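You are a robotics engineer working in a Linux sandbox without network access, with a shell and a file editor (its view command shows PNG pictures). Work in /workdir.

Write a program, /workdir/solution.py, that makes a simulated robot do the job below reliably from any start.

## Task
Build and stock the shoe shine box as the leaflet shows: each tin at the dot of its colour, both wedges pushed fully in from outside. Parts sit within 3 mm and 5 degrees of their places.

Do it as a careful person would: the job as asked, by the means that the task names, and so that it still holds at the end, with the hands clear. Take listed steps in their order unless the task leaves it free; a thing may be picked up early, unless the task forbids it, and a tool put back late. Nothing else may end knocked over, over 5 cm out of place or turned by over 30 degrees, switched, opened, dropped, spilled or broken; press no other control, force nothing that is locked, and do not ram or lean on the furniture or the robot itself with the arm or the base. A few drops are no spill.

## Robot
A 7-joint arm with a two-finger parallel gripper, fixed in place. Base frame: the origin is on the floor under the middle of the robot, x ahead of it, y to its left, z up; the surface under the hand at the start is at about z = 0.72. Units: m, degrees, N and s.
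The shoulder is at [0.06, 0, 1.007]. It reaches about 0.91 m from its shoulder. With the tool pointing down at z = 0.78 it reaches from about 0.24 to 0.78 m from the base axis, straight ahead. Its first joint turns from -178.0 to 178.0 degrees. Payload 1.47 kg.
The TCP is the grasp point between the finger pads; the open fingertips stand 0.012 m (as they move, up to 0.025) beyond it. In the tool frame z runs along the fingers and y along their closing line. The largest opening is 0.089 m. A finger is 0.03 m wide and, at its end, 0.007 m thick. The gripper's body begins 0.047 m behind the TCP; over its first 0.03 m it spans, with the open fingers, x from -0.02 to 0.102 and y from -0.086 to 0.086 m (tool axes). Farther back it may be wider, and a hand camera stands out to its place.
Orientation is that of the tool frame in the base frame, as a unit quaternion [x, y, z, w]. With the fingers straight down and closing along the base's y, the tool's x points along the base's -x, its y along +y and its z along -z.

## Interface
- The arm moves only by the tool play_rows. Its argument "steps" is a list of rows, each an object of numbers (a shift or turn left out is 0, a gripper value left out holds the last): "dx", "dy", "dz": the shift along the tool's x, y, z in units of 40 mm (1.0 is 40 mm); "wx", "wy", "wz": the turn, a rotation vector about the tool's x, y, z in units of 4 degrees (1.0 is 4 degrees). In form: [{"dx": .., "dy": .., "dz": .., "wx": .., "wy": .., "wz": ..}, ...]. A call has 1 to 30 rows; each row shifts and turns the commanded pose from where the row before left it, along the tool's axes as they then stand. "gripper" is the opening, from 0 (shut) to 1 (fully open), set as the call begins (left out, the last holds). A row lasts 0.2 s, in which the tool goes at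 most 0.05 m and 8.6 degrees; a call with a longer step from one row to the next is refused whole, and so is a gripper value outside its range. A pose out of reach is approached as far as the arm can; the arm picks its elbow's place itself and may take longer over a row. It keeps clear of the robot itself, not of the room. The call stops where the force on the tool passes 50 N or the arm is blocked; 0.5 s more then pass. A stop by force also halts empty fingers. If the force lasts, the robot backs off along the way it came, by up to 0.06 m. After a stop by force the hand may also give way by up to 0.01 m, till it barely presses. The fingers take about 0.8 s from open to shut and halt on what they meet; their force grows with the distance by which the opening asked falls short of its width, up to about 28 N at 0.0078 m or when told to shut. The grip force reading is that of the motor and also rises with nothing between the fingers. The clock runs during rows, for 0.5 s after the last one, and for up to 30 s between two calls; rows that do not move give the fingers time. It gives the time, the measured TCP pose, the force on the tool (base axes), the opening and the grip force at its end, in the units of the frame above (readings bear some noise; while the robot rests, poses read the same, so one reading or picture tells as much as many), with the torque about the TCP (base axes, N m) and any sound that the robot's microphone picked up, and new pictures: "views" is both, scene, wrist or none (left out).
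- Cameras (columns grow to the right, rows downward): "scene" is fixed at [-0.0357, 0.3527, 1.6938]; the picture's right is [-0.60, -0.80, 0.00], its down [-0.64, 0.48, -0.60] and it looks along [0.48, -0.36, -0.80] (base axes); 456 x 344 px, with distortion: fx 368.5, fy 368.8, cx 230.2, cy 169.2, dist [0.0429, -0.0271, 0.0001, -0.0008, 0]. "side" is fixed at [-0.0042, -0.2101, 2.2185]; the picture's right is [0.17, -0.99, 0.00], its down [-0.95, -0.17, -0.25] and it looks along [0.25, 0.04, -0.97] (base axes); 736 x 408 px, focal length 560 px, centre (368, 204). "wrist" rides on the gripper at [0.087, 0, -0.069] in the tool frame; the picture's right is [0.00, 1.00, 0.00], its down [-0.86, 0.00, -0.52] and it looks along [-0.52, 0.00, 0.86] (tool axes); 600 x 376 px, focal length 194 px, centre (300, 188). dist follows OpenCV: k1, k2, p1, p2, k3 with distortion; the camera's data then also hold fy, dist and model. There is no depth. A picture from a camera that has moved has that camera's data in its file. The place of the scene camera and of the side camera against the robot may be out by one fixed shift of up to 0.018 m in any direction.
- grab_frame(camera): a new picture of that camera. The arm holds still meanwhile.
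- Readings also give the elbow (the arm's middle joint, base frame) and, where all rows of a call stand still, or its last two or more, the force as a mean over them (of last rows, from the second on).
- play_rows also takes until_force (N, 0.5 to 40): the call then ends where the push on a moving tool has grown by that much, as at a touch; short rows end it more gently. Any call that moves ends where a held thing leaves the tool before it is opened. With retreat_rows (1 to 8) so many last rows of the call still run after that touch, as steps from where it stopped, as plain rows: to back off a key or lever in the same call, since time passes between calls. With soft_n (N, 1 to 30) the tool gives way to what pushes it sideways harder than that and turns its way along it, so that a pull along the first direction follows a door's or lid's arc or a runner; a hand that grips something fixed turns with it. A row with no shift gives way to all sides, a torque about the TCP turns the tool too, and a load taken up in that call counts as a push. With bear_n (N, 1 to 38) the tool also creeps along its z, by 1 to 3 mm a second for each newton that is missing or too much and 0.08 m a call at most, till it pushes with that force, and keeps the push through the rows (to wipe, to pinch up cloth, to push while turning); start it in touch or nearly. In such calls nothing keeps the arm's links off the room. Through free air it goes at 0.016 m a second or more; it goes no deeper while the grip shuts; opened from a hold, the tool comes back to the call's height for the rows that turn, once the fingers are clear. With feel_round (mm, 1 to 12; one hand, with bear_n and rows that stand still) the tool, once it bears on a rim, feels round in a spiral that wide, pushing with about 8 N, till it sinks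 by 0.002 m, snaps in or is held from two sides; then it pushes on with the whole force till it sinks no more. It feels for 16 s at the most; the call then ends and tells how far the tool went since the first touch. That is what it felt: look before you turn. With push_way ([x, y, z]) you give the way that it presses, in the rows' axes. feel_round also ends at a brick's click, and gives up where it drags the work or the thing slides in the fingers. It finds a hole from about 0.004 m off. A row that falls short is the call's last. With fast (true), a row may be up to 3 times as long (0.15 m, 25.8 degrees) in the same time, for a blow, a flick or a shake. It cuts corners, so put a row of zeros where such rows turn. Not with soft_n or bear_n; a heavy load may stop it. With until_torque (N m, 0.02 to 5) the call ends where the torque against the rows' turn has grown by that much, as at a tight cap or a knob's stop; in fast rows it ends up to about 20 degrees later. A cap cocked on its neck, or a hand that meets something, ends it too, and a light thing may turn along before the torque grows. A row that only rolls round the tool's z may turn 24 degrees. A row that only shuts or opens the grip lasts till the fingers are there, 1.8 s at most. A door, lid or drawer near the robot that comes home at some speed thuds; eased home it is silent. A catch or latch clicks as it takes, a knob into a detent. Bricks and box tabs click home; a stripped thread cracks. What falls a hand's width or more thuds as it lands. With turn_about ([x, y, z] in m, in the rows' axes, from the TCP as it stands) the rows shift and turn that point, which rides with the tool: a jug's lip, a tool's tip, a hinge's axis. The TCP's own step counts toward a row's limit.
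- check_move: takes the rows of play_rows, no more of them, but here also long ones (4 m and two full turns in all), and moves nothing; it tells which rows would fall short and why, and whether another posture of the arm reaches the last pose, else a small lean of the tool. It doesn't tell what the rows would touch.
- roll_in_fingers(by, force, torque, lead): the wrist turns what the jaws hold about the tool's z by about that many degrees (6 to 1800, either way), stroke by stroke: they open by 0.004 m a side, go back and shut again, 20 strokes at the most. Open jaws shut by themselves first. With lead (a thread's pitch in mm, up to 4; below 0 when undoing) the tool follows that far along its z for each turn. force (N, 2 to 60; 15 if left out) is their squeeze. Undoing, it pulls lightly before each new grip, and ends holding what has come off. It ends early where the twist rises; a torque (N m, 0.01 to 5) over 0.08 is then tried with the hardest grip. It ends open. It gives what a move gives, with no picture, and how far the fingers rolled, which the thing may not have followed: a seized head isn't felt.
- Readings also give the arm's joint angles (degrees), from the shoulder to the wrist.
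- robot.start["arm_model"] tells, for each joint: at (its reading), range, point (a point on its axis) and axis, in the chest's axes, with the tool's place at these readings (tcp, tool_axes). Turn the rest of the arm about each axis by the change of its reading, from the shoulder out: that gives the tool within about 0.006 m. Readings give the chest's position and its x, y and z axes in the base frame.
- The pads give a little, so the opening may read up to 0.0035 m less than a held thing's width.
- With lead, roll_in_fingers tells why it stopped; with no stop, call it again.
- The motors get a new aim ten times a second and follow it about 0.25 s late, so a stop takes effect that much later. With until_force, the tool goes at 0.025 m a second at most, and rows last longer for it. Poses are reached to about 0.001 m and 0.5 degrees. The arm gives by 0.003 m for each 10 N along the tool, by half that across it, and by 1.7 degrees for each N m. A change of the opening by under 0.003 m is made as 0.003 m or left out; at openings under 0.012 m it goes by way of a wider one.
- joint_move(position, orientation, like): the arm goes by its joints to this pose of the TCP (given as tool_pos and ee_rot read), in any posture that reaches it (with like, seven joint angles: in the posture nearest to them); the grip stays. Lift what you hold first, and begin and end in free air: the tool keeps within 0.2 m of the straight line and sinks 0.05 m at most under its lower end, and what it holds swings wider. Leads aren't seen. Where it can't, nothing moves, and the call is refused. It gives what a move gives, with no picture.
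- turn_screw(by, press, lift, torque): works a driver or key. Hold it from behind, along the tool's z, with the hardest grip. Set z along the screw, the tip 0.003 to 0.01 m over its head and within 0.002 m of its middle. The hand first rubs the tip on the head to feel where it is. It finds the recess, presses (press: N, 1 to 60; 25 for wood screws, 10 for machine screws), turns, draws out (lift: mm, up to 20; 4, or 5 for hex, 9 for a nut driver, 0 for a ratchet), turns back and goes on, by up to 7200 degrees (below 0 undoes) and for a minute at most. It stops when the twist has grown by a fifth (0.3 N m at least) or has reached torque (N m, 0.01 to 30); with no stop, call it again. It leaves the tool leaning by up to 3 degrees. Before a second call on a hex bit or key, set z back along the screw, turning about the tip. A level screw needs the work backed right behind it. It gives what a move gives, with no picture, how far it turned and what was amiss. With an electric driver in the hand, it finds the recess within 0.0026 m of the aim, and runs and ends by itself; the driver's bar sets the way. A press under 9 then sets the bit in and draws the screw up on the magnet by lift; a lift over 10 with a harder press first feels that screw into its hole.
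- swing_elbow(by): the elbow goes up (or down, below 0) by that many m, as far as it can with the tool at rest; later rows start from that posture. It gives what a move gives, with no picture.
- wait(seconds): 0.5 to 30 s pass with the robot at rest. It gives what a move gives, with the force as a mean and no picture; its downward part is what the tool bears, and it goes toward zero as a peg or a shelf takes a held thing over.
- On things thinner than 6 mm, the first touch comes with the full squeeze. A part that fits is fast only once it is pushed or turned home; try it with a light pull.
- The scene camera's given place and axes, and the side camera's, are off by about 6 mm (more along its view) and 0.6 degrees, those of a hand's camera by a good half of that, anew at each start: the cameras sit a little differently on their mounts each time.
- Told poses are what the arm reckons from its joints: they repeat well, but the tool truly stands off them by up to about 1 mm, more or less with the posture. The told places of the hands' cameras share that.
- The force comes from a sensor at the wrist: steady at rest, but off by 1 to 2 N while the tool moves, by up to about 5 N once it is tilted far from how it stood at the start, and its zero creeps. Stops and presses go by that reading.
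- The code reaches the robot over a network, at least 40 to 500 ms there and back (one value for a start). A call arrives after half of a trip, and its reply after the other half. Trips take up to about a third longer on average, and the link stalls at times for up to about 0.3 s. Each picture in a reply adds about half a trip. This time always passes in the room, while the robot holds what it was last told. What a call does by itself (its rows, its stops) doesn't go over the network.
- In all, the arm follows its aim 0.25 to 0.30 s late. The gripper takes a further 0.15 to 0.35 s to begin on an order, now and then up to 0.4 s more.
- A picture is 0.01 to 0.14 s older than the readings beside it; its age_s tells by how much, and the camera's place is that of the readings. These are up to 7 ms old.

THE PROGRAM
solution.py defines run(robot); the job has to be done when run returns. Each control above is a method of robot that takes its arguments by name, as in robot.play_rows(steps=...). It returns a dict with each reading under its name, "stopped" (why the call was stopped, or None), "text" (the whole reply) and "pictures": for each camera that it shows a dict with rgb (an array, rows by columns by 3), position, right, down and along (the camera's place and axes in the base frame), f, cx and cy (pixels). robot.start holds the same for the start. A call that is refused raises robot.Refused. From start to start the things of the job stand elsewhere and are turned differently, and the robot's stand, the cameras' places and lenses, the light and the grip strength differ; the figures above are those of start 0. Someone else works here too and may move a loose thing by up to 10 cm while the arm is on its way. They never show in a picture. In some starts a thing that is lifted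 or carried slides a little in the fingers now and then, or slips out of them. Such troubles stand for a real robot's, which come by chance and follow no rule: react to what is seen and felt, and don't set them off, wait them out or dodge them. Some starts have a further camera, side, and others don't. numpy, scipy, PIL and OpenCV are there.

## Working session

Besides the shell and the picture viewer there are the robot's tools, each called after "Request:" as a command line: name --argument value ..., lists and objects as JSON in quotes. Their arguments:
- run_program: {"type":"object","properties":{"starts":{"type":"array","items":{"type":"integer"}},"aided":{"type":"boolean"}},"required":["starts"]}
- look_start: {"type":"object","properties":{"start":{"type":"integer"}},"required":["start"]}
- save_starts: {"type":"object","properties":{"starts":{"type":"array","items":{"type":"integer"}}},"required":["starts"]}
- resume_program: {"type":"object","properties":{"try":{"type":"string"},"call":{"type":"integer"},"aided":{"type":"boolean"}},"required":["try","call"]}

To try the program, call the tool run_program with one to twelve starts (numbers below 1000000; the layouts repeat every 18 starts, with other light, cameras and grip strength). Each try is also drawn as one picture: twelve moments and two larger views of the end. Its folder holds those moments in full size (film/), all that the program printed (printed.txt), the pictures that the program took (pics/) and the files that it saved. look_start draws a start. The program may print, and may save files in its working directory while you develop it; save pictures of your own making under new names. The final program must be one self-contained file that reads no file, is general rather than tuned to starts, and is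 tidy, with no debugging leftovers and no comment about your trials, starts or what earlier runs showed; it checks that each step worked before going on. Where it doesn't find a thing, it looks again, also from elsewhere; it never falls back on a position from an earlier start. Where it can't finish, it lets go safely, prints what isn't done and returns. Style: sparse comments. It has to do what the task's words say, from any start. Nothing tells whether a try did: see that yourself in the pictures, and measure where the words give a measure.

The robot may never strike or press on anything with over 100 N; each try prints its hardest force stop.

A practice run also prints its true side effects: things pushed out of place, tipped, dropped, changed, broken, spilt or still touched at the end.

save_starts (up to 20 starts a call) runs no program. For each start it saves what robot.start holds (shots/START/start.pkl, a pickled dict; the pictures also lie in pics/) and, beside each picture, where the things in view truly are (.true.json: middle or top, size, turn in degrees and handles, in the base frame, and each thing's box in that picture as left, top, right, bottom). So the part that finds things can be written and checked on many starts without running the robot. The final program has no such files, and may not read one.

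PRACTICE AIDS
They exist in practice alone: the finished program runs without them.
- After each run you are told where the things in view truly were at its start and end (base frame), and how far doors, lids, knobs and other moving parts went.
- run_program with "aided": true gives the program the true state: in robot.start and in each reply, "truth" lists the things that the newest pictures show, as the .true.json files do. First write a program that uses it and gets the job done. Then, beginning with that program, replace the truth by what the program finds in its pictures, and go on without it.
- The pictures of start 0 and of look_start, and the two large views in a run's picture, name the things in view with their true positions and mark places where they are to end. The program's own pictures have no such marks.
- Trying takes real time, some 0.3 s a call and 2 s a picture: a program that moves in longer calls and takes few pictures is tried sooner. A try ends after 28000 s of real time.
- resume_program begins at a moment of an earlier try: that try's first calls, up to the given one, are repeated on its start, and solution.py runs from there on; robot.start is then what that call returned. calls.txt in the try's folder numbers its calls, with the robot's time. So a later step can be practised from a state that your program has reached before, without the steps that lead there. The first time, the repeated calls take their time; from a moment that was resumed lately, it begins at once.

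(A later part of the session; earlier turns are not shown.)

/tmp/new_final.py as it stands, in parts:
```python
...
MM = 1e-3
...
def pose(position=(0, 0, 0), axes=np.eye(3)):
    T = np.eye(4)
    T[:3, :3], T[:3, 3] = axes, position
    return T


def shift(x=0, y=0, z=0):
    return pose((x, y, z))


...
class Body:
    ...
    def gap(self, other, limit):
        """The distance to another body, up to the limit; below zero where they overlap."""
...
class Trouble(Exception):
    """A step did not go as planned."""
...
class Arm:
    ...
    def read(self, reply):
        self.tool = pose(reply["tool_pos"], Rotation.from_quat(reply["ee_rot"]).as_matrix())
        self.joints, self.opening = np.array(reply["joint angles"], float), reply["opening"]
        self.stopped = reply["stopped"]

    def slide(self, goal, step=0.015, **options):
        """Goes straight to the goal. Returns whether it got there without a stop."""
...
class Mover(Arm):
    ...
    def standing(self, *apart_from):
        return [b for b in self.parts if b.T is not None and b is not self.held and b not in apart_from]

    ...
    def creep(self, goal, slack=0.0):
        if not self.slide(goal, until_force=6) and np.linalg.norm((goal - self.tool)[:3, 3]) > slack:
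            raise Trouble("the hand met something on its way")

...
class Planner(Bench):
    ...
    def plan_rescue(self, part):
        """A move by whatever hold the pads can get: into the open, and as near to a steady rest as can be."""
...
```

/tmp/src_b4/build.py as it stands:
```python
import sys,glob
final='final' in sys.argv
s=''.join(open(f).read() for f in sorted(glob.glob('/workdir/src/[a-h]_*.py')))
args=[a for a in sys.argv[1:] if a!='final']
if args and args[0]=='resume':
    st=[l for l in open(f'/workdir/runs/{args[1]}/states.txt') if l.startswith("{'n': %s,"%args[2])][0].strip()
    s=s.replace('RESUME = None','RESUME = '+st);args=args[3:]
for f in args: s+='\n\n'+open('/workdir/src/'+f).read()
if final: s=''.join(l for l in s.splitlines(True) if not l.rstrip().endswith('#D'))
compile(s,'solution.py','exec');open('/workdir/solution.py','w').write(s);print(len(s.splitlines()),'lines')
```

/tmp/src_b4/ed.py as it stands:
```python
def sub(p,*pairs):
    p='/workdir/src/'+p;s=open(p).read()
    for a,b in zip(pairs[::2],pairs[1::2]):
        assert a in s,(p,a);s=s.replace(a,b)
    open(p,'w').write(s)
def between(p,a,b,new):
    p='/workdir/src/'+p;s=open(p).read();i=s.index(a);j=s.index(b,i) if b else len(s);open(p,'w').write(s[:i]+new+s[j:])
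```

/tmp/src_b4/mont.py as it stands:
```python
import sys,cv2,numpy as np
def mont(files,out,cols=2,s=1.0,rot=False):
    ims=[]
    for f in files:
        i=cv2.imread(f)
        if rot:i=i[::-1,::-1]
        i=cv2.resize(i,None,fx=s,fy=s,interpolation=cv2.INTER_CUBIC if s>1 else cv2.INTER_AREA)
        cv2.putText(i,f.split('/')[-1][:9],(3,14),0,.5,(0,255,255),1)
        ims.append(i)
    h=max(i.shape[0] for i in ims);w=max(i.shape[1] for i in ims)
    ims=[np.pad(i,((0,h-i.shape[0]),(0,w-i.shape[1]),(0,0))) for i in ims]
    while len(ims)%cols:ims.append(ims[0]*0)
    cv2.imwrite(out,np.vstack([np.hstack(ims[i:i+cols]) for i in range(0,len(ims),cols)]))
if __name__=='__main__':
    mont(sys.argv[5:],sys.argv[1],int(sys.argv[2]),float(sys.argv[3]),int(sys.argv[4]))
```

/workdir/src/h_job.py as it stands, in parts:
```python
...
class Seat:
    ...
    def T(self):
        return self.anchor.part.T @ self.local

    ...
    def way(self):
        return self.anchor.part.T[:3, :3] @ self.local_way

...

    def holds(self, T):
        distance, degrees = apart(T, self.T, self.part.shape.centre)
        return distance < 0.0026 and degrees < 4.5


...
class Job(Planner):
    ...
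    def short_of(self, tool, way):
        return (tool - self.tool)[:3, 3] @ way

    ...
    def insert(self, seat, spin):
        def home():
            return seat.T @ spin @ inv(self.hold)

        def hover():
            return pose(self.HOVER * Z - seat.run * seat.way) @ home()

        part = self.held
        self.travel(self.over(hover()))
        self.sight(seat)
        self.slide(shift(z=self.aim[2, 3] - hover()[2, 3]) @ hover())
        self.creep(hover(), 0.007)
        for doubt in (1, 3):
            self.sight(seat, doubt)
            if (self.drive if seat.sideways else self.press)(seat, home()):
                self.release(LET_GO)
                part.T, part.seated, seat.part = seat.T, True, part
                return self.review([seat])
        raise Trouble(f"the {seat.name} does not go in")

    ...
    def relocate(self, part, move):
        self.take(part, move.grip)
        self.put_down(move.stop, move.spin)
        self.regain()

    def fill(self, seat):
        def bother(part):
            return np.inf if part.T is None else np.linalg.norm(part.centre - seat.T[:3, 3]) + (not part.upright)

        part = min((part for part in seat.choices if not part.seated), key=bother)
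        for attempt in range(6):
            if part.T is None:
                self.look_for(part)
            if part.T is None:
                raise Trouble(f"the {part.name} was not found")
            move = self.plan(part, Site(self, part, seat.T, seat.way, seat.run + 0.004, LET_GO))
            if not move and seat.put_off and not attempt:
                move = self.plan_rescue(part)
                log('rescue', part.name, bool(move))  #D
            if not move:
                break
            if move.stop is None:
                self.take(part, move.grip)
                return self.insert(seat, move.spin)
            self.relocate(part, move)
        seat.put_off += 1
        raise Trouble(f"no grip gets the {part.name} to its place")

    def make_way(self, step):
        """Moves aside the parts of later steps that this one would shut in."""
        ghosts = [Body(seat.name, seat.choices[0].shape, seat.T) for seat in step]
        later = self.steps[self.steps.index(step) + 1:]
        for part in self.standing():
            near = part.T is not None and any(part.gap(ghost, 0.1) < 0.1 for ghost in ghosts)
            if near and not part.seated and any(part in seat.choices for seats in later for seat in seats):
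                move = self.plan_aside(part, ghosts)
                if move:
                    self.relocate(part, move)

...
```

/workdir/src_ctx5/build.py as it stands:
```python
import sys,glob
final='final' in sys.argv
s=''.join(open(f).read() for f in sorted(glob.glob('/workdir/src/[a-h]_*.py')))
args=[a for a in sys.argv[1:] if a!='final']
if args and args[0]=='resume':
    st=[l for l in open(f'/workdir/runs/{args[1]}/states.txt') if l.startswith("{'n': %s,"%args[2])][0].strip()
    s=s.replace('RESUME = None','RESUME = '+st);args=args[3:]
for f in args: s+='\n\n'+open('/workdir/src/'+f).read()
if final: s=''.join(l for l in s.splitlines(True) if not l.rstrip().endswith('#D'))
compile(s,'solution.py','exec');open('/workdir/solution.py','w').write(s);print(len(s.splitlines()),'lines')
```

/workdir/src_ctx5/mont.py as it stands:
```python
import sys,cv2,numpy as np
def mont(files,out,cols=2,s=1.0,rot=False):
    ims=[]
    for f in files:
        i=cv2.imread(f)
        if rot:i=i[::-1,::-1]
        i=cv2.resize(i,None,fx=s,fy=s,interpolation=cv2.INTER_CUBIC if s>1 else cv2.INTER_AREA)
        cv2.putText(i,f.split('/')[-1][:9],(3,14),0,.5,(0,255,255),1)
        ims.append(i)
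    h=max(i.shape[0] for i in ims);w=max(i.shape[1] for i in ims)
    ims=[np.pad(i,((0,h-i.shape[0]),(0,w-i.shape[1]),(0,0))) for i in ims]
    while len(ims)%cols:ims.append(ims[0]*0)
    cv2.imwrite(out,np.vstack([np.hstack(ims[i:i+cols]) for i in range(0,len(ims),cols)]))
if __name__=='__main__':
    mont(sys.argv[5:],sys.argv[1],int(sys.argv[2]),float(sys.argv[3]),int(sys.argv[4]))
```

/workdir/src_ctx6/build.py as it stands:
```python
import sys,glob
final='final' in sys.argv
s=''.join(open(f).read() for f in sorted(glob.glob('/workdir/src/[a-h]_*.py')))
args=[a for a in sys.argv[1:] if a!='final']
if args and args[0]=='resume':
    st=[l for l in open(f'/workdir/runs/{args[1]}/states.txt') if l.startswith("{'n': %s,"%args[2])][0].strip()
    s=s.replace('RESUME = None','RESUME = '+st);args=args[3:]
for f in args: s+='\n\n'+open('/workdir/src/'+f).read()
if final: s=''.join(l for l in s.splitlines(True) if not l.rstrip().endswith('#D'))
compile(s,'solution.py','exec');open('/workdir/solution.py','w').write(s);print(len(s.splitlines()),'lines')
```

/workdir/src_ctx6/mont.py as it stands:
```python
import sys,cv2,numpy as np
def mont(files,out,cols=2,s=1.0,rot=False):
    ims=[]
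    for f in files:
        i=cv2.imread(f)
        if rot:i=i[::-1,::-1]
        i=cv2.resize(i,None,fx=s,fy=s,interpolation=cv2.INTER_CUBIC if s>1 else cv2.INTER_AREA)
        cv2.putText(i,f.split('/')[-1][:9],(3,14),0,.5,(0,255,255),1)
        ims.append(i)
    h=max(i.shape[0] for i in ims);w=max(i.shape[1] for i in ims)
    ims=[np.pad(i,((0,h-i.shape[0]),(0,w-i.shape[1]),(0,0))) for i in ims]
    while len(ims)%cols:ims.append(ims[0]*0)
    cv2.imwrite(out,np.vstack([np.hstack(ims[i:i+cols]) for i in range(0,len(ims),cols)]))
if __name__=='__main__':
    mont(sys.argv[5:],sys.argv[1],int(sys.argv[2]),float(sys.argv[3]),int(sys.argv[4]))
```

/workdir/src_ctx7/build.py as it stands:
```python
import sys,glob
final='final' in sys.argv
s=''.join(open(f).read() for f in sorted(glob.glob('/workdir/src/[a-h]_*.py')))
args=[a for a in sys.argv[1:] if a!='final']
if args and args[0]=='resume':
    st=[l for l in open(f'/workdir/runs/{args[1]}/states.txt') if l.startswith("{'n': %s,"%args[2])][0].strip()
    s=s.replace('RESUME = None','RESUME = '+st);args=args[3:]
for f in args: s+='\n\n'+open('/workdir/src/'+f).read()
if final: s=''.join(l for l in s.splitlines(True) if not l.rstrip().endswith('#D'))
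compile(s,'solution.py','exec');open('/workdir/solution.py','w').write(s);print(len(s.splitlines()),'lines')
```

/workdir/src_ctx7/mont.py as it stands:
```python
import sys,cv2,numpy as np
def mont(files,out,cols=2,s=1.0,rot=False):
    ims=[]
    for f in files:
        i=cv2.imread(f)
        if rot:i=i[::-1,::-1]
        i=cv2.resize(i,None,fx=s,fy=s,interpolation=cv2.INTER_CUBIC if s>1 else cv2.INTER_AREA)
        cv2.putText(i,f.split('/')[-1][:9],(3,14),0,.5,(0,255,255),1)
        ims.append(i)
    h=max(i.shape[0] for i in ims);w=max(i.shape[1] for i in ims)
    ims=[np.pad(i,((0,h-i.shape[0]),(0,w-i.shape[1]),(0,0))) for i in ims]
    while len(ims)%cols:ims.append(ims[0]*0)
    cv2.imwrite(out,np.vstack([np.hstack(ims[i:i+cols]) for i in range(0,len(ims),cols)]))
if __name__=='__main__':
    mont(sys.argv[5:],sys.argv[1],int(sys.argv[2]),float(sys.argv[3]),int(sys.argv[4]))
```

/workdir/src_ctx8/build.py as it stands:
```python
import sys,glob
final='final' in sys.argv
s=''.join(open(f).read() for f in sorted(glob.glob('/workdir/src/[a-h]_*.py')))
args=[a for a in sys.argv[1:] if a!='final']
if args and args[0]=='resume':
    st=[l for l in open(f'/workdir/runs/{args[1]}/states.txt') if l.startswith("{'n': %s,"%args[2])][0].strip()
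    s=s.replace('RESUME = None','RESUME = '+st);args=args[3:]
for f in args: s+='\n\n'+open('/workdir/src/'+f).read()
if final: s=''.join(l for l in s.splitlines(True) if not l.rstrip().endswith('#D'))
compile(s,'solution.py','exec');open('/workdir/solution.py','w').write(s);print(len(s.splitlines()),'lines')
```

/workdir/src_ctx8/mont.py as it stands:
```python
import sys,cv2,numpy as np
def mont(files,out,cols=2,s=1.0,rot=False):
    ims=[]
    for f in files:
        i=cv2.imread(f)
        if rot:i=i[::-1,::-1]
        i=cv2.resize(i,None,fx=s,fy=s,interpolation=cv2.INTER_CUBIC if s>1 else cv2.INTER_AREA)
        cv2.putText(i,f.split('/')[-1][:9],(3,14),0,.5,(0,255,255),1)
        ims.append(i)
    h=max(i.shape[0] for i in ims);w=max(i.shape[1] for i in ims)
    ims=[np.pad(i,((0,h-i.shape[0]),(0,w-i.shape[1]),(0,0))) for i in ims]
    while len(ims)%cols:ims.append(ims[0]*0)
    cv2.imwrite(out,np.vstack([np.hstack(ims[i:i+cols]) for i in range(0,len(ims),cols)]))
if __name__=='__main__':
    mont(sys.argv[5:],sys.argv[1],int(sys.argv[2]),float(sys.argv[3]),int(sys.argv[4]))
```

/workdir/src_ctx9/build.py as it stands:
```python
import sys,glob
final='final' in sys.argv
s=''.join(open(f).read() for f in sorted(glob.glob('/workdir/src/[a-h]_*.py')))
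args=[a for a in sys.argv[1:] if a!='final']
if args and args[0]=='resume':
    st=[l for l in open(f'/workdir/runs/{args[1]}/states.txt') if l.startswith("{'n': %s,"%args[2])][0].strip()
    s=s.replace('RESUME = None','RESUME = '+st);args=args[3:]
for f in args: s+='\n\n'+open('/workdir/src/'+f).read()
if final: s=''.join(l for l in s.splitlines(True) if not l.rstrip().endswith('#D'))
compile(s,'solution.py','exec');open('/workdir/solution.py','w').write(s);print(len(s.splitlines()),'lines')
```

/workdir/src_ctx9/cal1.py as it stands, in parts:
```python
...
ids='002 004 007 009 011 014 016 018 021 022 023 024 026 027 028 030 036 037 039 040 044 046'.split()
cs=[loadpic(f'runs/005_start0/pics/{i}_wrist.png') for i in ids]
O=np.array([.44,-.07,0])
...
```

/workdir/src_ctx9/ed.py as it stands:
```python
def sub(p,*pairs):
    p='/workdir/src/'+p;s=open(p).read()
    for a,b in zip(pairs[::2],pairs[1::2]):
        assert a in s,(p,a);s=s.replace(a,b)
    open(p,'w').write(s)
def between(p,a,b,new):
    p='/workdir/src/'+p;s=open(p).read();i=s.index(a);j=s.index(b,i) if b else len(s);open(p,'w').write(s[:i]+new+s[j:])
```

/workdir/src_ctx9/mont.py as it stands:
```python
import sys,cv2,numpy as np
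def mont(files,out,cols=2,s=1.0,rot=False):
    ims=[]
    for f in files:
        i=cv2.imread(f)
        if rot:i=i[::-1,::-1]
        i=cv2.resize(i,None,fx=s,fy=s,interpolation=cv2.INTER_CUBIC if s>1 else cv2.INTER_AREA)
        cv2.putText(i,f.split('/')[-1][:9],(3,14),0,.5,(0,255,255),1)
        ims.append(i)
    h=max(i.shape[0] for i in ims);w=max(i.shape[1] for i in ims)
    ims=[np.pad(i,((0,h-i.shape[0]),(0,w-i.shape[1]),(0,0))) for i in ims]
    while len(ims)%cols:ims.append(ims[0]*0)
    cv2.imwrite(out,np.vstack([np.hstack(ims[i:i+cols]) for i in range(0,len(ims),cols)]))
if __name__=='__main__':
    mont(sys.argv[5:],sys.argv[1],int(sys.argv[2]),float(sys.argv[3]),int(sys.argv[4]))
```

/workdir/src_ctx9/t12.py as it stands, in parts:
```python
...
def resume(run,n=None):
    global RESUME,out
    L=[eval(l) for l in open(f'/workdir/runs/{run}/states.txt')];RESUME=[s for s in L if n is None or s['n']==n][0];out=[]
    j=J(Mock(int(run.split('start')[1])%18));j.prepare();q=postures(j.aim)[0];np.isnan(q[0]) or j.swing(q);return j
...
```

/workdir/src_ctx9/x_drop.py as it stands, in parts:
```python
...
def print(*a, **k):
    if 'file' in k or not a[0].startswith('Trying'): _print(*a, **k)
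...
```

```bash
cd /workdir; wc -l runs/024_start154/calls.txt; grep -n -i "stop\|left" runs/024_start154/calls.txt | tail -n 24 | cut -c1-170; tail -n 16 runs/024_start154/calls.txt | cut -c1-170; ls runs/024_start154/pics/*wrist.png | sed 's/.*\///;s/_wrist.png//' | sort -n | tail -n 45 | tr '\n' ' '
```

```text
564 runs/024_start154/calls.txt
549 1120.6 s joint_move
550 1122.7 s joint_move
551 1123.1 s grab_frame
552 1124.5 s play_rows
553 1127.8 s play_rows
554 1129.3 s play_rows
555 1130.8 s play_rows
556 1132.6 s joint_move
557 1135.2 s joint_move
558 1135.6 s grab_frame
559 1141.1 s play_rows
560 1142.8 s play_rows
561 1144.3 s play_rows
562 1146.2 s play_rows
563 1147.3 s play_rows
564 1147.7 s grab_frame
388 390 397 404 411 414 416 423 430 436 440 442 449 456 462 465 467 475 482 488 491 493 501 508 514 517 519 526 534 540 543 545 552 559 566 569 571 578 585 591 594 596 604 611 617 
```

```bash
cd /workdir && ls runs/024_start154/pics/*wrist.png | sed 's/.*\///;s/_wrist.png//' | sort -n | tail -n 62 | head -22 | tr '\n' ' '; sed -n 325,385p runs/024_start154/calls.txt | awk '{printf "%s:%s:%s ",$1,$2,substr($4,1,1)}'; python src/mont.py v/m.png 3 1.0 1 runs/024_start154/pics/{388,390,397,404,411,414}_wrist.png
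```

```text
323 325 331 333 341 344 352 355 356 359 361 372 374 376 380 382 384 388 390 397 404 411 325:685.5:p 326:686.6:p 327:689.1:j 328:689.5:g 329:692.2:j 330:692.5:g 331:695.3:j 332:695.7:g 333:728.3:j 334:730.8:j 335:731.1:g 336:733.9:j 337:734.3:g 338:737.1:j 339:737.5:g 340:769.1:p 341:771.1:j 342:771.5:g 343:773.1:p 344:773.5:g 345:776.2:p 346:777.7:p 347:779.4:p 348:781.5:p 349:784.3:j 350:786.5:j 351:786.9:g 352:788.3:p 353:791.6:p 354:793.1:p 355:794.6:p 356:796.2:j 357:798.0:j 358:798.4:g 359:803.0:p 360:806.0:p 361:807.5:p 362:809.2:p 363:810.3:p 364:810.7:g 365:813.2:p 366:814.5:j 367:815.0:g 368:816.5:p 369:816.9:g 370:819.7:p 371:821.5:p 372:823.1:p 373:825.2:p 374:827.3:j 375:828.6:j 376:829.0:g 377:830.4:p 378:833.6:p 379:835.0:p 380:836.5:p 381:838.2:j 382:840.2:j 383:840.6:g 384:845.3:p 385:848.0:p 
```

View /workdir/v/m.png

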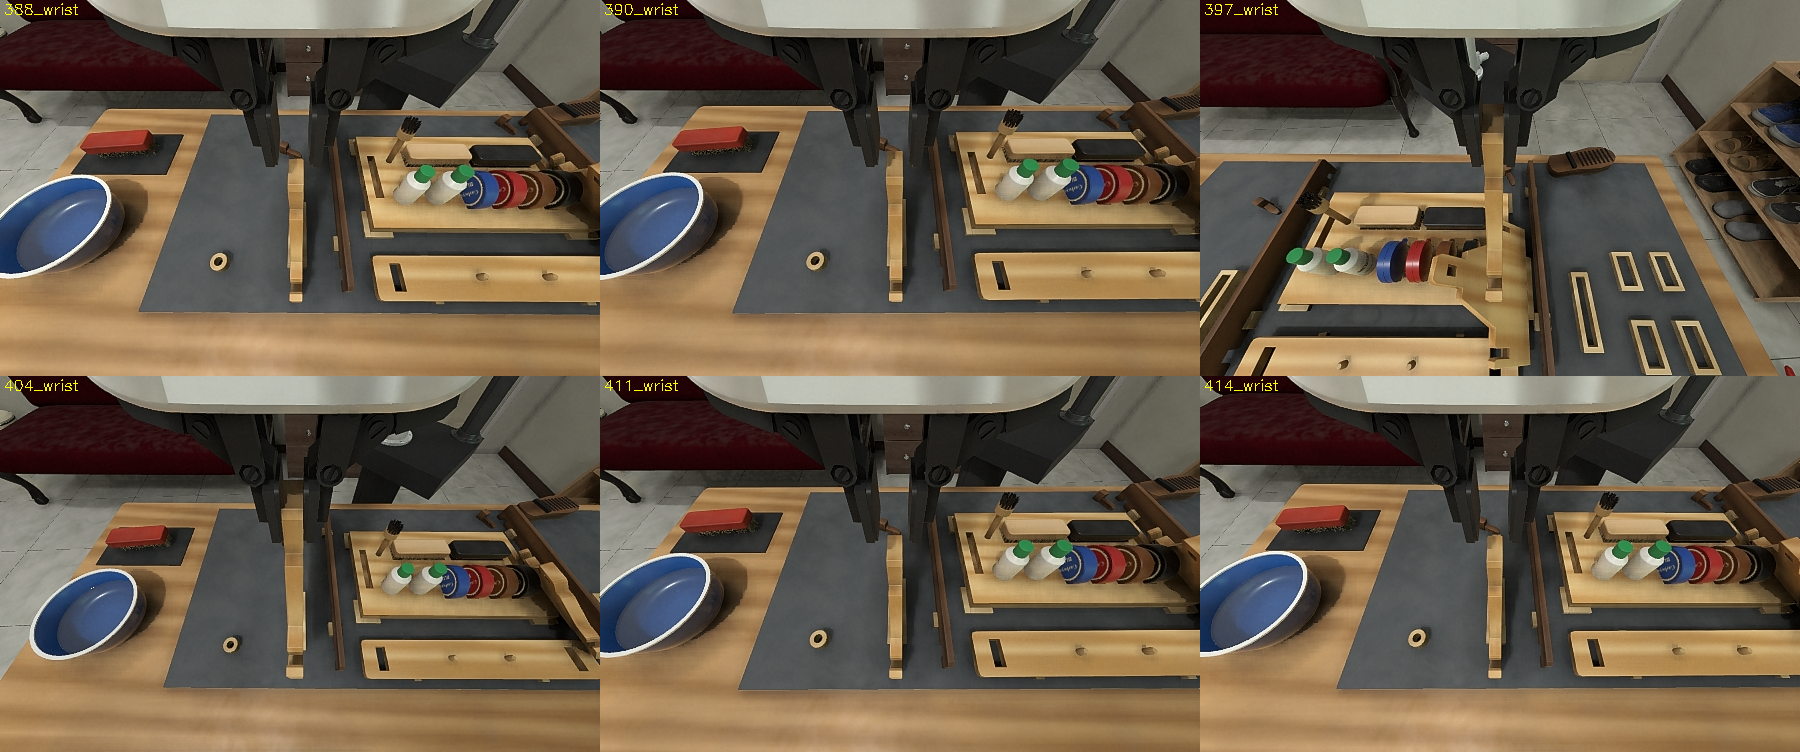

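```bash
cd /workdir && python - <<'E'
exec(open('/workdir/src/ed.py').read())
between('h_job.py','    def fill(self, seat):','        for attempt in range(6):','''    def in_the_way(self, seat):
        """The loose parts that lie where a part would come into the seat."""
        outside = pose(-seat.run * seat.way) @ seat.T
        ghosts = [seat.ghost(T) for T in (seat.T, outside, shift(z=0.02) @ outside, shift(z=0.05) @ outside)]
        return [part for part in self.standing() if not part.seated and any(part.gap(g, MM) < MM for g in ghosts)]

    def pick_for(self, seat):
        """Chooses the part for a seat, and clears any other out of its way."""
        def bother(part):
            if part.T is None:
                return np.inf
            return np.linalg.norm(part.centre - seat.T[:3, 3]) + (not part.upright) + 2 * (part not in blocking)

        blocking = self.in_the_way(seat)
        chosen = min((part for part in seat.choices if not part.seated), key=bother)
        if blocking: log('blocking', [p.name for p in blocking], chosen in blocking)  #D
        for part in blocking:
            if part is not chosen and part.T is not None:
                move = self.plan_rescue(part)
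                if not move:
                    seat.put_off += 1
                    raise Trouble(f"the {part.name} lies in the way of the {seat.name}")
                self.relocate(part, move)
        return chosen

    def fill(self, seat):
        part = self.pick_for(seat)
''')
sub('h_job.py','''    def holds(self, T):
''','''    def ghost(self, T):
        return Body(self.name, self.choices[0].shape, T)

    def holds(self, T):
''','''ghosts = [Body(seat.name, seat.choices[0].shape, seat.T) for seat in step]''','''ghosts = [seat.ghost(seat.T) for seat in step]''',
'''        self.creep(hover(), 0.007)
''','''        if not self.slide(hover(), until_force=6) and self.short_of(hover(), -Z) > 0.007:
            seat.put_off += 1
            raise Trouble(f"the {seat.name} met something on its way")
''')
E
export OMP_NUM_THREADS=1 OPENBLAS_NUM_THREADS=1
cat > src/t31.py <<'E'
# false alarms of in_the_way over logged states
exec(open('/workdir/src/h.py').read())
log=lambda *a,**k:None
for d in sorted(sum([glob.glob(f'/workdir/runs/{p}*') for p in sys.argv[1:]],[])):
    run=os.path.basename(d);o=[]
    for n in sorted({eval(l)['n'] for l in open(d+'/states.txt')}):
        j=resume(run,n)
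        for step in j.steps:
            if not all(s.part for s in step):
                o+=[(n,s.name,[p.name for p in b]) for s in step if not s.part for b in [j.in_the_way(s)] if b];break
    print(run[-3:],o,flush=True)
E
timeout 560 python src/t31.py 020 021 022
```

```text
108 []
109 []
110 []
111 []
113 [(280, 'bottle', ['bottle'])]
115 []
117 []
121 [(714, 'slat', ['slat']), (742, 'slat', ['slat']), (770, 'slat', ['slat']), (798, 'slat', ['slat']), (815, 'slat', ['slat']), (821, 'slat', ['slat']), (845, 'slat', ['slat']), (892, 'slat', ['slat']), (917, 'slat', ['slat']), (928, 'slat', ['slat']), (960, 'slat', ['slat'])]
108 []
110 []
122 []
123 []
124 []
125 []
129 []
t98 []
130 []
132 []
133 []
134 []
135 []
136 []
137 [(549, 'dauber', ['dauber'])]
141 []
```

```bash
cd /workdir && python src/build.py
```

```text
1973 lines
```

Request:
run_program --starts '[154,158,159,160,161,162,163,164]'

```text
start 154: the program ran to its end; ended at 1126 s after 564 calls; force stops 0; side effects: none; picture: runs/025_start154/film.png
truly, at the start (base frame, m): pine end panel middle [0.307, 0.576, 0.807], turned -45.0 degrees; dark side slat middle [0.29, 0.474, 0.748], turned 45.0 degrees; dark wedge middle [0.219, 0.347, 0.739], turned -113.0 degrees; black buffing brush middle [0.663, -0.06, 0.746], turned -131.0 degrees; white cream bottle middle [0.728, 0.146, 0.768], turned -137.0 degrees; pine end panel middle [0.675, 0.209, 0.807], turned -45.0 degrees; dark side slat middle [0.573, 0.191, 0.748], turned 45.0 degrees; dark wedge middle [0.577, 0.091, 0.739], turned -72.0 degrees; beige buffing brush middle [0.88, 0.089, 0.736], turned -130.0 degrees; white cream bottle middle [0.591, -0.01, 0.768], turned -16.0 degrees; black polish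 tin middle [0.219, 0.594, 0.757], turned -123.0 degrees; brown polish tin middle [0.283, 0.658, 0.757], turned -123.0 degrees; red polish tin middle [0.177, 0.636, 0.757], turned -123.0 degrees; blue polish tin middle [0.24, 0.7, 0.757], turned -123.0 degrees; round polish dauber middle [0.774, 0.166, 0.777], turned -45.0 degrees; pine top bar middle [0.532, 0.433, 0.748], turned -45.0 degrees
truly, at the end (base frame, m): pine end panel middle [0.33, 0.427, 0.815], turned -45.0 degrees; dark side slat middle [0.377, 0.278, 0.792], turned -45.0 degrees; dark wedge middle [0.332, 0.426, 0.878], turned 135.0 degrees; black buffing brush middle [0.354, 0.355, 0.754], turned -45.0 degrees; white cream bottle middle [0.493, 0.315, 0.776], turned -123.0 degrees; pine end panel middle [0.526, 0.232, 0.815], turned -45.0 degrees; dark side slat middle [0.48, 0.38, 0.792], turned -45.0 degrees; dark wedge middle [0.525, 0.233, 0.878], turned -45.0 degrees; beige buffing brush middle [0.43, 0.28, 0.754], turned 135.0 degrees; white cream bottle middle [0.526, 0.282, 0.776], turned -30.0 degrees; black polish tin middle [0.378, 0.426, 0.765], turned -135.0 degrees; brown polish tin middle [0.404, 0.4, 0.765], turned -135.0 degrees; red polish tin middle [0.43, 0.374, 0.765], turned -135.0 degrees; blue polish tin middle [0.456, 0.347, 0.765], turned -135.0 degrees; round polish dauber middle [0.483, 0.231, 0.785], turned -90.0 degrees; pine top bar middle [0.429, 0.329, 0.867], turned -45.0 degrees
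Trying again: no grip gets the beige brush to its place.
The box is built and stocked.

start 158: the program ran to its end; ended at 1002 s after 560 calls; force stops 0; side effects: none; picture: runs/025_start158/film.png
truly, at the start (base frame, m): pine end panel middle [0.525, 0.29, 0.807], turned -90.0 degrees; dark side slat middle [0.44, 0.23, 0.748], turned 0.0 degrees; dark wedge middle [0.312, 0.268, 0.739], turned -169.0 degrees; black buffing brush middle [0.311, -0.427, 0.746], turned 63.0 degrees; white cream bottle middle [0.407, -0.222, 0.768], turned 104.0 degrees; pine end panel middle [0.525, -0.23, 0.807], turned -90.0 degrees; dark side slat middle [0.44, -0.17, 0.748], turned 0.0 degrees; dark wedge middle [0.31, -0.094, 0.739], turned 86.0 degrees; beige buffing brush middle [0.448, -0.32, 0.746], turned 134.0 degrees; white cream bottle middle [0.574, -0.391, 0.768], turned -8.0 degrees; black polish tin middle [0.475, 0.365, 0.757], turned -174.0 degrees; brown polish tin middle [0.565, 0.365, 0.757], turned -174.0 degrees; red polish tin middle [0.475, 0.425, 0.757], turned -174.0 degrees; blue polish tin middle [0.565, 0.425, 0.757], turned -174.0 degrees; round polish dauber middle [0.565, -0.33, 0.777], turned -90.0 degrees; pine top bar middle [0.582, 0.03, 0.748], turned -90.0 degrees
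truly, at the end (base frame, m): pine end panel middle [0.436, 0.168, 0.815], turned -90.0 degrees; dark side slat middle [0.364, 0.03, 0.792], turned -90.0 degrees; dark wedge middle [0.436, 0.167, 0.878], turned 90.0 degrees; black buffing brush middle [0.402, 0.103, 0.754], turned -90.0 degrees; white cream bottle middle [0.471, -0.025, 0.776], turned 134.0 degrees; pine end panel middle [0.435, -0.108, 0.815], turned -90.0 degrees; dark side slat middle [0.507, 0.03, 0.792], turned 90.0 degrees; dark wedge middle [0.436, -0.107, 0.878], turned -90.0 degrees; beige buffing brush middle [0.402, -0.006, 0.754], turned 90.0 degrees; white cream bottle middle [0.472, -0.073, 0.776], turned -24.0 degrees; black polish tin middle [0.469, 0.134, 0.765], turned -179.0 degrees; brown polish tin middle [0.469, 0.097, 0.765], turned -179.0 degrees; red polish tin middle [0.469, 0.06, 0.765], turned -179.0 degrees; blue polish tin middle [0.469, 0.023, 0.765], turned -179.0 degrees; round polish dauber middle [0.405, -0.079, 0.785], turned -76.0 degrees; pine top bar middle [0.436, 0.03, 0.867], turned -90.0 degrees
Trying again: the dauber does not sit in its place.
The box is built and stocked.

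start 159: the program ran to its end; ended at 1201 s after 604 calls; force stops 0; side effects: none; picture: runs/025_start159/film.png
truly, at the start (base frame, m): pine end panel middle [0.343, 0.541, 0.807], turned -45.0 degrees; dark side slat middle [0.325, 0.438, 0.748], turned 45.0 degrees; dark wedge middle [0.144, 0.424, 0.739], turned -60.0 degrees; black buffing brush middle [0.643, -0.042, 0.746], turned -49.0 degrees; white cream bottle middle [0.775, -0.089, 0.737], turned -117.0 degrees; pine end panel middle [0.711, 0.173, 0.807], turned -45.0 degrees; dark side slat middle [0.608, 0.156, 0.748], turned 45.0 degrees; dark wedge middle [0.602, 0.033, 0.739], turned 71.0 degrees; beige buffing brush middle [0.79, 0.016, 0.746], turned -149.0 degrees; white cream bottle middle [0.853, 0.113, 0.768], turned -25.0 degrees; black polish tin middle [0.255, 0.559, 0.757], turned -126.0 degrees; brown polish tin middle [0.318, 0.622, 0.757], turned -126.0 degrees; red polish tin middle [0.212, 0.601, 0.757], turned -126.0 degrees; blue polish tin middle [0.276, 0.665, 0.757], turned -126.0 degrees; round polish dauber middle [0.81, 0.131, 0.777], turned -45.0 degrees; pine top bar middle [0.584, 0.436, 0.744], turned 154.0 degrees
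truly, at the end (base frame, m): pine end panel middle [0.366, 0.391, 0.815], turned -45.0 degrees; dark side slat middle [0.515, 0.345, 0.792], turned -45.0 degrees; dark wedge middle [0.367, 0.391, 0.878], turned 135.0 degrees; black buffing brush middle [0.389, 0.321, 0.754], turned -45.0 degrees; white cream bottle middle [0.561, 0.248, 0.776], turned 75.0 degrees; pine end panel middle [0.561, 0.197, 0.815], turned -45.0 degrees; dark side slat middle [0.413, 0.244, 0.792], turned -45.0 degrees; dark wedge middle [0.56, 0.198, 0.878], turned -45.0 degrees; beige buffing brush middle [0.466, 0.244, 0.754], turned -45.0 degrees; white cream bottle middle [0.527, 0.28, 0.776], turned 140.0 degrees; black polish tin middle [0.414, 0.391, 0.765], turned -134.0 degrees; brown polish tin middle [0.44, 0.365, 0.765], turned -134.0 degrees; red polish tin middle [0.466, 0.338, 0.765], turned -134.0 degrees; blue polish tin middle [0.492, 0.312, 0.765], turned -135.0 degrees; round polish dauber middle [0.519, 0.196, 0.785], turned -92.0 degrees; pine top bar middle [0.464, 0.294, 0.867], turned -45.0 degrees
The box is built and stocked.

start 160: the program ran to its end; ended at 1179 s after 624 calls; force stops 0; side effects: none; picture: runs/025_start160/film.png
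truly, at the start (base frame, m): pine end panel middle [0.475, 0.34, 0.807], turned -90.0 degrees; dark side slat middle [0.39, 0.28, 0.748], turned 0.0 degrees; dark wedge middle [0.24, 0.219, 0.739], turned 161.0 degrees; black buffing brush middle [0.259, -0.41, 0.739], turned 170.0 degrees; white cream bottle middle [0.404, -0.41, 0.735], turned 150.0 degrees; pine end panel middle [0.475, -0.18, 0.807], turned -90.0 degrees; dark side slat middle [0.39, -0.12, 0.748], turned 0.0 degrees; dark wedge middle [0.477, -0.222, 0.739], turned 133.0 degrees; beige buffing brush middle [0.279, -0.273, 0.746], turned 105.0 degrees; white cream bottle middle [0.537, -0.42, 0.734], turned 179.0 degrees; black polish tin middle [0.425, 0.415, 0.757], turned -161.0 degrees; brown polish tin middle [0.515, 0.415, 0.757], turned -161.0 degrees; red polish tin middle [0.425, 0.475, 0.757], turned -161.0 degrees; blue polish tin middle [0.515, 0.475, 0.757], turned -161.0 degrees; round polish dauber middle [0.515, -0.28, 0.777], turned -90.0 degrees; pine top bar middle [0.521, 0.09, 0.748], turned 86.0 degrees
truly, at the end (base frame, m): pine end panel middle [0.386, 0.218, 0.815], turned -90.0 degrees; dark side slat middle [0.458, 0.08, 0.792], turned 90.0 degrees; dark wedge middle [0.386, 0.217, 0.878], turned 90.0 degrees; black buffing brush middle [0.351, 0.153, 0.754], turned -90.0 degrees; white cream bottle middle [0.421, 0.025, 0.776], turned -12.0 degrees; pine end panel middle [0.385, -0.058, 0.815], turned -90.0 degrees; dark side slat middle [0.313, 0.08, 0.792], turned -90.0 degrees; dark wedge middle [0.386, -0.057, 0.878], turned -90.0 degrees; beige buffing brush middle [0.351, 0.044, 0.754], turned -90.0 degrees; white cream bottle middle [0.422, -0.021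, 0.776], turned 0.0 degrees; black polish tin middle [0.418, 0.184, 0.765], turned -178.0 degrees; brown polish tin middle [0.419, 0.148, 0.765], turned -178.0 degrees; red polish tin middle [0.419, 0.11, 0.765], turned -178.0 degrees; blue polish tin middle [0.419, 0.073, 0.765], turned -178.0 degrees; round polish dauber middle [0.355, -0.029, 0.785], turned -60.0 degrees; pine top bar middle [0.386, 0.08, 0.867], turned 90.0 degrees
Trying again: the top bar slipped out of the fingers.
The box is built and stocked.

start 161: the program ran to its end; ended at 1092 s after 524 calls; force stops 0; side effects: none; picture: runs/025_start161/film.png
truly, at the start (base frame, m): pine end panel middle [0.237, 0.647, 0.807], turned -45.0 degrees; dark side slat middle [0.219, 0.545, 0.748], turned 45.0 degrees; dark wedge middle [0.044, 0.524, 0.739], turned 116.0 degrees; black buffing brush middle [0.774, 0.191, 0.746], turned 133.0 degrees; white cream bottle middle [0.634, 0.015, 0.759], turned 70.0 degrees; pine end panel middle [0.604, 0.28, 0.807], turned -45.0 degrees; dark side slat middle [0.502, 0.262, 0.748], turned 45.0 degrees; dark wedge middle [0.508, 0.175, 0.739], turned 156.0 degrees; beige buffing brush middle [0.648, 0.086, 0.746], turned 123.0 degrees; white cream bottle middle [0.515, 0.108, 0.768], turned 127.0 degrees; black polish tin middle [0.148, 0.665, 0.757], turned -125.0 degrees; brown polish tin middle [0.212, 0.728, 0.757], turned -125.0 degrees; red polish tin middle [0.106, 0.707, 0.757], turned -125.0 degrees; blue polish tin middle [0.169, 0.771, 0.757], turned -125.0 degrees; round polish dauber middle [0.703, 0.237, 0.777], turned -45.0 degrees; pine top bar middle [0.461, 0.504, 0.748], turned -45.0 degrees
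truly, at the end (base frame, m): pine end panel middle [0.26, 0.497, 0.815], turned -45.0 degrees; dark side slat middle [0.307, 0.349, 0.792], turned 135.0 degrees; dark wedge middle [0.261, 0.497, 0.878], turned 135.0 degrees; black buffing brush middle [0.282, 0.427, 0.754], turned 135.0 degrees; white cream bottle middle [0.455, 0.354, 0.776], turned 54.0 degrees; pine end panel middle [0.455, 0.302, 0.815], turned -45.0 degrees; dark side slat middle [0.408, 0.451, 0.792], turned 135.0 degrees; dark wedge middle [0.455, 0.302, 0.878], turned -45.0 degrees; beige buffing brush middle [0.359, 0.352, 0.754], turned -45.0 degrees; white cream bottle middle [0.422, 0.387, 0.776], turned 159.0 degrees; black polish tin middle [0.307, 0.497, 0.765], turned -134.0 degrees; brown polish tin middle [0.334, 0.471, 0.765], turned -135.0 degrees; red polish tin middle [0.36, 0.445, 0.765], turned -135.0 degrees; blue polish tin middle [0.386, 0.419, 0.765], turned -135.0 degrees; round polish dauber middle [0.413, 0.301, 0.785], turned -17.0 degrees; pine top bar middle [0.357, 0.4, 0.867], turned -45.0 degrees
The box is built and stocked.

start 162: the program ran to its end; ended at 903 s after 528 calls; force stops 0; side effects: none; picture: runs/025_start162/film.png
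truly, at the start (base frame, m): pine end panel middle [0.525, 0.19, 0.807], turned -90.0 degrees; dark side slat middle [0.44, 0.13, 0.748], turned 0.0 degrees; dark wedge middle [0.273, 0.249, 0.739], turned -21.0 degrees; black buffing brush middle [0.325, -0.435, 0.746], turned -94.0 degrees; white cream bottle middle [0.508, -0.424, 0.768], turned 59.0 degrees; pine end panel middle [0.525, -0.33, 0.807], turned -90.0 degrees; dark side slat middle [0.44, -0.27, 0.748], turned 0.0 degrees; dark wedge middle [0.315, -0.338, 0.739], turned -90.0 degrees; beige buffing brush middle [0.395, -0.435, 0.746], turned -86.0 degrees; white cream bottle middle [0.479, -0.517, 0.768], turned 143.0 degrees; black polish tin middle [0.475, 0.265, 0.757], turned 179.0 degrees; brown polish tin middle [0.565, 0.265, 0.757], turned 179.0 degrees; red polish tin middle [0.475, 0.325, 0.757], turned 179.0 degrees; blue polish tin middle [0.565, 0.325, 0.757], turned 179.0 degrees; round polish dauber middle [0.565, -0.43, 0.777], turned -90.0 degrees; pine top bar middle [0.582, -0.07, 0.748], turned -90.0 degrees
truly, at the end (base frame, m): pine end panel middle [0.435, 0.068, 0.815], turned -90.0 degrees; dark side slat middle [0.363, -0.069, 0.792], turned 90.0 degrees; dark wedge middle [0.434, 0.067, 0.878], turned 90.0 degrees; black buffing brush middle [0.401, 0.002, 0.754], turned 90.0 degrees; white cream bottle middle [0.472, -0.125, 0.776], turned 90.0 degrees; pine end panel middle [0.435, -0.208, 0.815], turned -90.0 degrees; dark side slat middle [0.507, -0.07, 0.792], turned -90.0 degrees; dark wedge middle [0.435, -0.207, 0.878], turned -90.0 degrees; beige buffing brush middle [0.401, -0.106, 0.754], turned -90.0 degrees; white cream bottle middle [0.471,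 -0.173, 0.776], turned 133.0 degrees; black polish tin middle [0.468, 0.035, 0.765], turned -179.0 degrees; brown polish tin middle [0.469, -0.003, 0.765], turned -179.0 degrees; red polish tin middle [0.468, -0.039, 0.765], turned -179.0 degrees; blue polish tin middle [0.467, -0.078, 0.765], turned -179.0 degrees; round polish dauber middle [0.405, -0.179, 0.785], turned -75.0 degrees; pine top bar middle [0.435, -0.07, 0.867], turned -90.0 degrees
Trying again: the top bar slipped out of the fingers.
The box is built and stocked.

start 163: the program ran to its end; ended at 900 s after 575 calls; force stops 0; side effects: none; picture: runs/025_start163/film.png
truly, at the start (base frame, m): pine end panel middle [0.272, 0.541, 0.807], turned -45.0 degrees; dark side slat middle [0.254, 0.439, 0.748], turned 45.0 degrees; dark wedge middle [0.104, 0.344, 0.739], turned 1.0 degrees; black buffing brush middle [0.544, -0.031, 0.746], turned 156.0 degrees; white cream bottle middle [0.71, 0.181, 0.768], turned -170.0 degrees; pine end panel middle [0.64, 0.173, 0.807], turned -45.0 degrees; dark side slat middle [0.537, 0.156, 0.748], turned 45.0 degrees; dark wedge middle [0.384, 0.134, 0.739], turned -50.0 degrees; beige buffing brush middle [0.636, -0.117, 0.745], turned -83.0 degrees; white cream bottle middle [0.774, -0.011, 0.734], turned 177.0 degrees; black polish tin middle [0.184, 0.559, 0.757], turned -120.0 degrees; brown polish tin middle [0.247, 0.622, 0.757], turned -120.0 degrees; red polish tin middle [0.141, 0.601, 0.757], turned -120.0 degrees; blue polish tin middle [0.205, 0.665, 0.757], turned -120.0 degrees; round polish dauber middle [0.739, 0.131, 0.777], turned -45.0 degrees; pine top bar middle [0.496, 0.398, 0.748], turned -45.0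 degrees
truly, at the end (base frame, m): pine end panel middle [0.295, 0.392, 0.815], turned -45.0 degrees; dark side slat middle [0.342, 0.244, 0.792], turned -45.0 degrees; dark wedge middle [0.295, 0.391, 0.878], turned 135.0 degrees; black buffing brush middle [0.318, 0.323, 0.754], turned -45.0 degrees; white cream bottle middle [0.457, 0.281, 0.776], turned -109.0 degrees; pine end panel middle [0.49, 0.196, 0.815], turned -45.0 degrees; dark side slat middle [0.444, 0.345, 0.792], turned -45.0 degrees; dark wedge middle [0.49, 0.197, 0.878], turned -45.0 degrees; beige buffing brush middle [0.394, 0.243, 0.754], turned -45.0 degrees; white cream bottle middle [0.491, 0.247, 0.776], turned -62.0 degrees; black polish tin middle [0.342, 0.391, 0.765], turned -134.0 degrees; brown polish tin middle [0.368, 0.365, 0.765], turned -134.0 degrees; red polish tin middle [0.395, 0.339, 0.765], turned -134.0 degrees; blue polish tin middle [0.421, 0.313, 0.765], turned -134.0 degrees; round polish dauber middle [0.448, 0.196, 0.785], turned 75.0 degrees; pine top bar middle [0.393, 0.294, 0.867], turned -45.0 degrees
The box is built and stocked.

start 164: the program ran to its end; ended at 1222 s after 693 calls; force stops 0; side effects: none; picture: runs/025_start164/film.png
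truly, at the start (base frame, m): pine end panel middle [0.201, 0.612, 0.807], turned -45.0 degrees; dark side slat middle [0.184, 0.509, 0.748], turned 45.0 degrees; dark wedge middle [0.086, 0.335, 0.73], turned 142.0 degrees; black buffing brush middle [0.502, 0.028, 0.746], turned -49.0 degrees; white cream bottle middle [0.679, 0.133, 0.768], turned 126.0 degrees; pine end panel middle [0.569, 0.244, 0.807], turned -45.0 degrees; dark side slat middle [0.467, 0.226, 0.748], turned 45.0 degrees; dark wedge middle [0.427, 0.123, 0.739], turned -119.0 degrees; beige buffing brush middle [0.617, 0.059, 0.746], turned -119.0 degrees; white cream bottle middle [0.8, 0.143, 0.735], turned -130.0 degrees; black polish tin middle [0.113, 0.629, 0.757], turned -126.0 degrees; brown polish tin middle [0.177, 0.693, 0.757], turned -126.0 degrees; red polish tin middle [0.07, 0.672, 0.757], turned -126.0 degrees; blue polish tin middle [0.134, 0.735, 0.757], turned -126.0 degrees; round polish dauber middle [0.668, 0.202, 0.777], turned -45.0 degrees; pine top bar middle [0.425, 0.468, 0.748], turned -45.0 degrees
truly, at the end (base frame, m): pine end panel middle [0.224, 0.462, 0.815], turned -45.0 degrees; dark side slat middle [0.271, 0.313, 0.792], turned 135.0 degrees; dark wedge middle [0.224, 0.461, 0.878], turned 135.0 degrees; black buffing brush middle [0.246, 0.392, 0.754], turned 135.0 degrees; white cream bottle middle [0.387, 0.351, 0.776], turned -163.0 degrees; pine end panel middle [0.419, 0.267, 0.815], turned -45.0 degrees; dark side slat middle [0.373, 0.415, 0.792], turned 135.0 degrees; dark wedge middle [0.419, 0.267, 0.878], turned -45.0 degrees; beige buffing brush middle [0.323, 0.315, 0.754], turned -45.0 degrees; white cream bottle middle [0.419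, 0.318, 0.776], turned -65.0 degrees; black polish tin middle [0.271, 0.462, 0.765], turned -135.0 degrees; brown polish tin middle [0.298, 0.435, 0.765], turned -135.0 degrees; red polish tin middle [0.324, 0.409, 0.765], turned -135.0 degrees; blue polish tin middle [0.35, 0.383, 0.765], turned -135.0 degrees; round polish dauber middle [0.377, 0.266, 0.785], turned -11.0 degrees; pine top bar middle [0.322, 0.364, 0.867], turned -45.0 degrees
Trying again: the bottle slipped out of the fingers.
Trying again: the bottle slipped out of the fingers.
Trying again: the end panel slipped out of the fingers.
The box is built and stocked.
```

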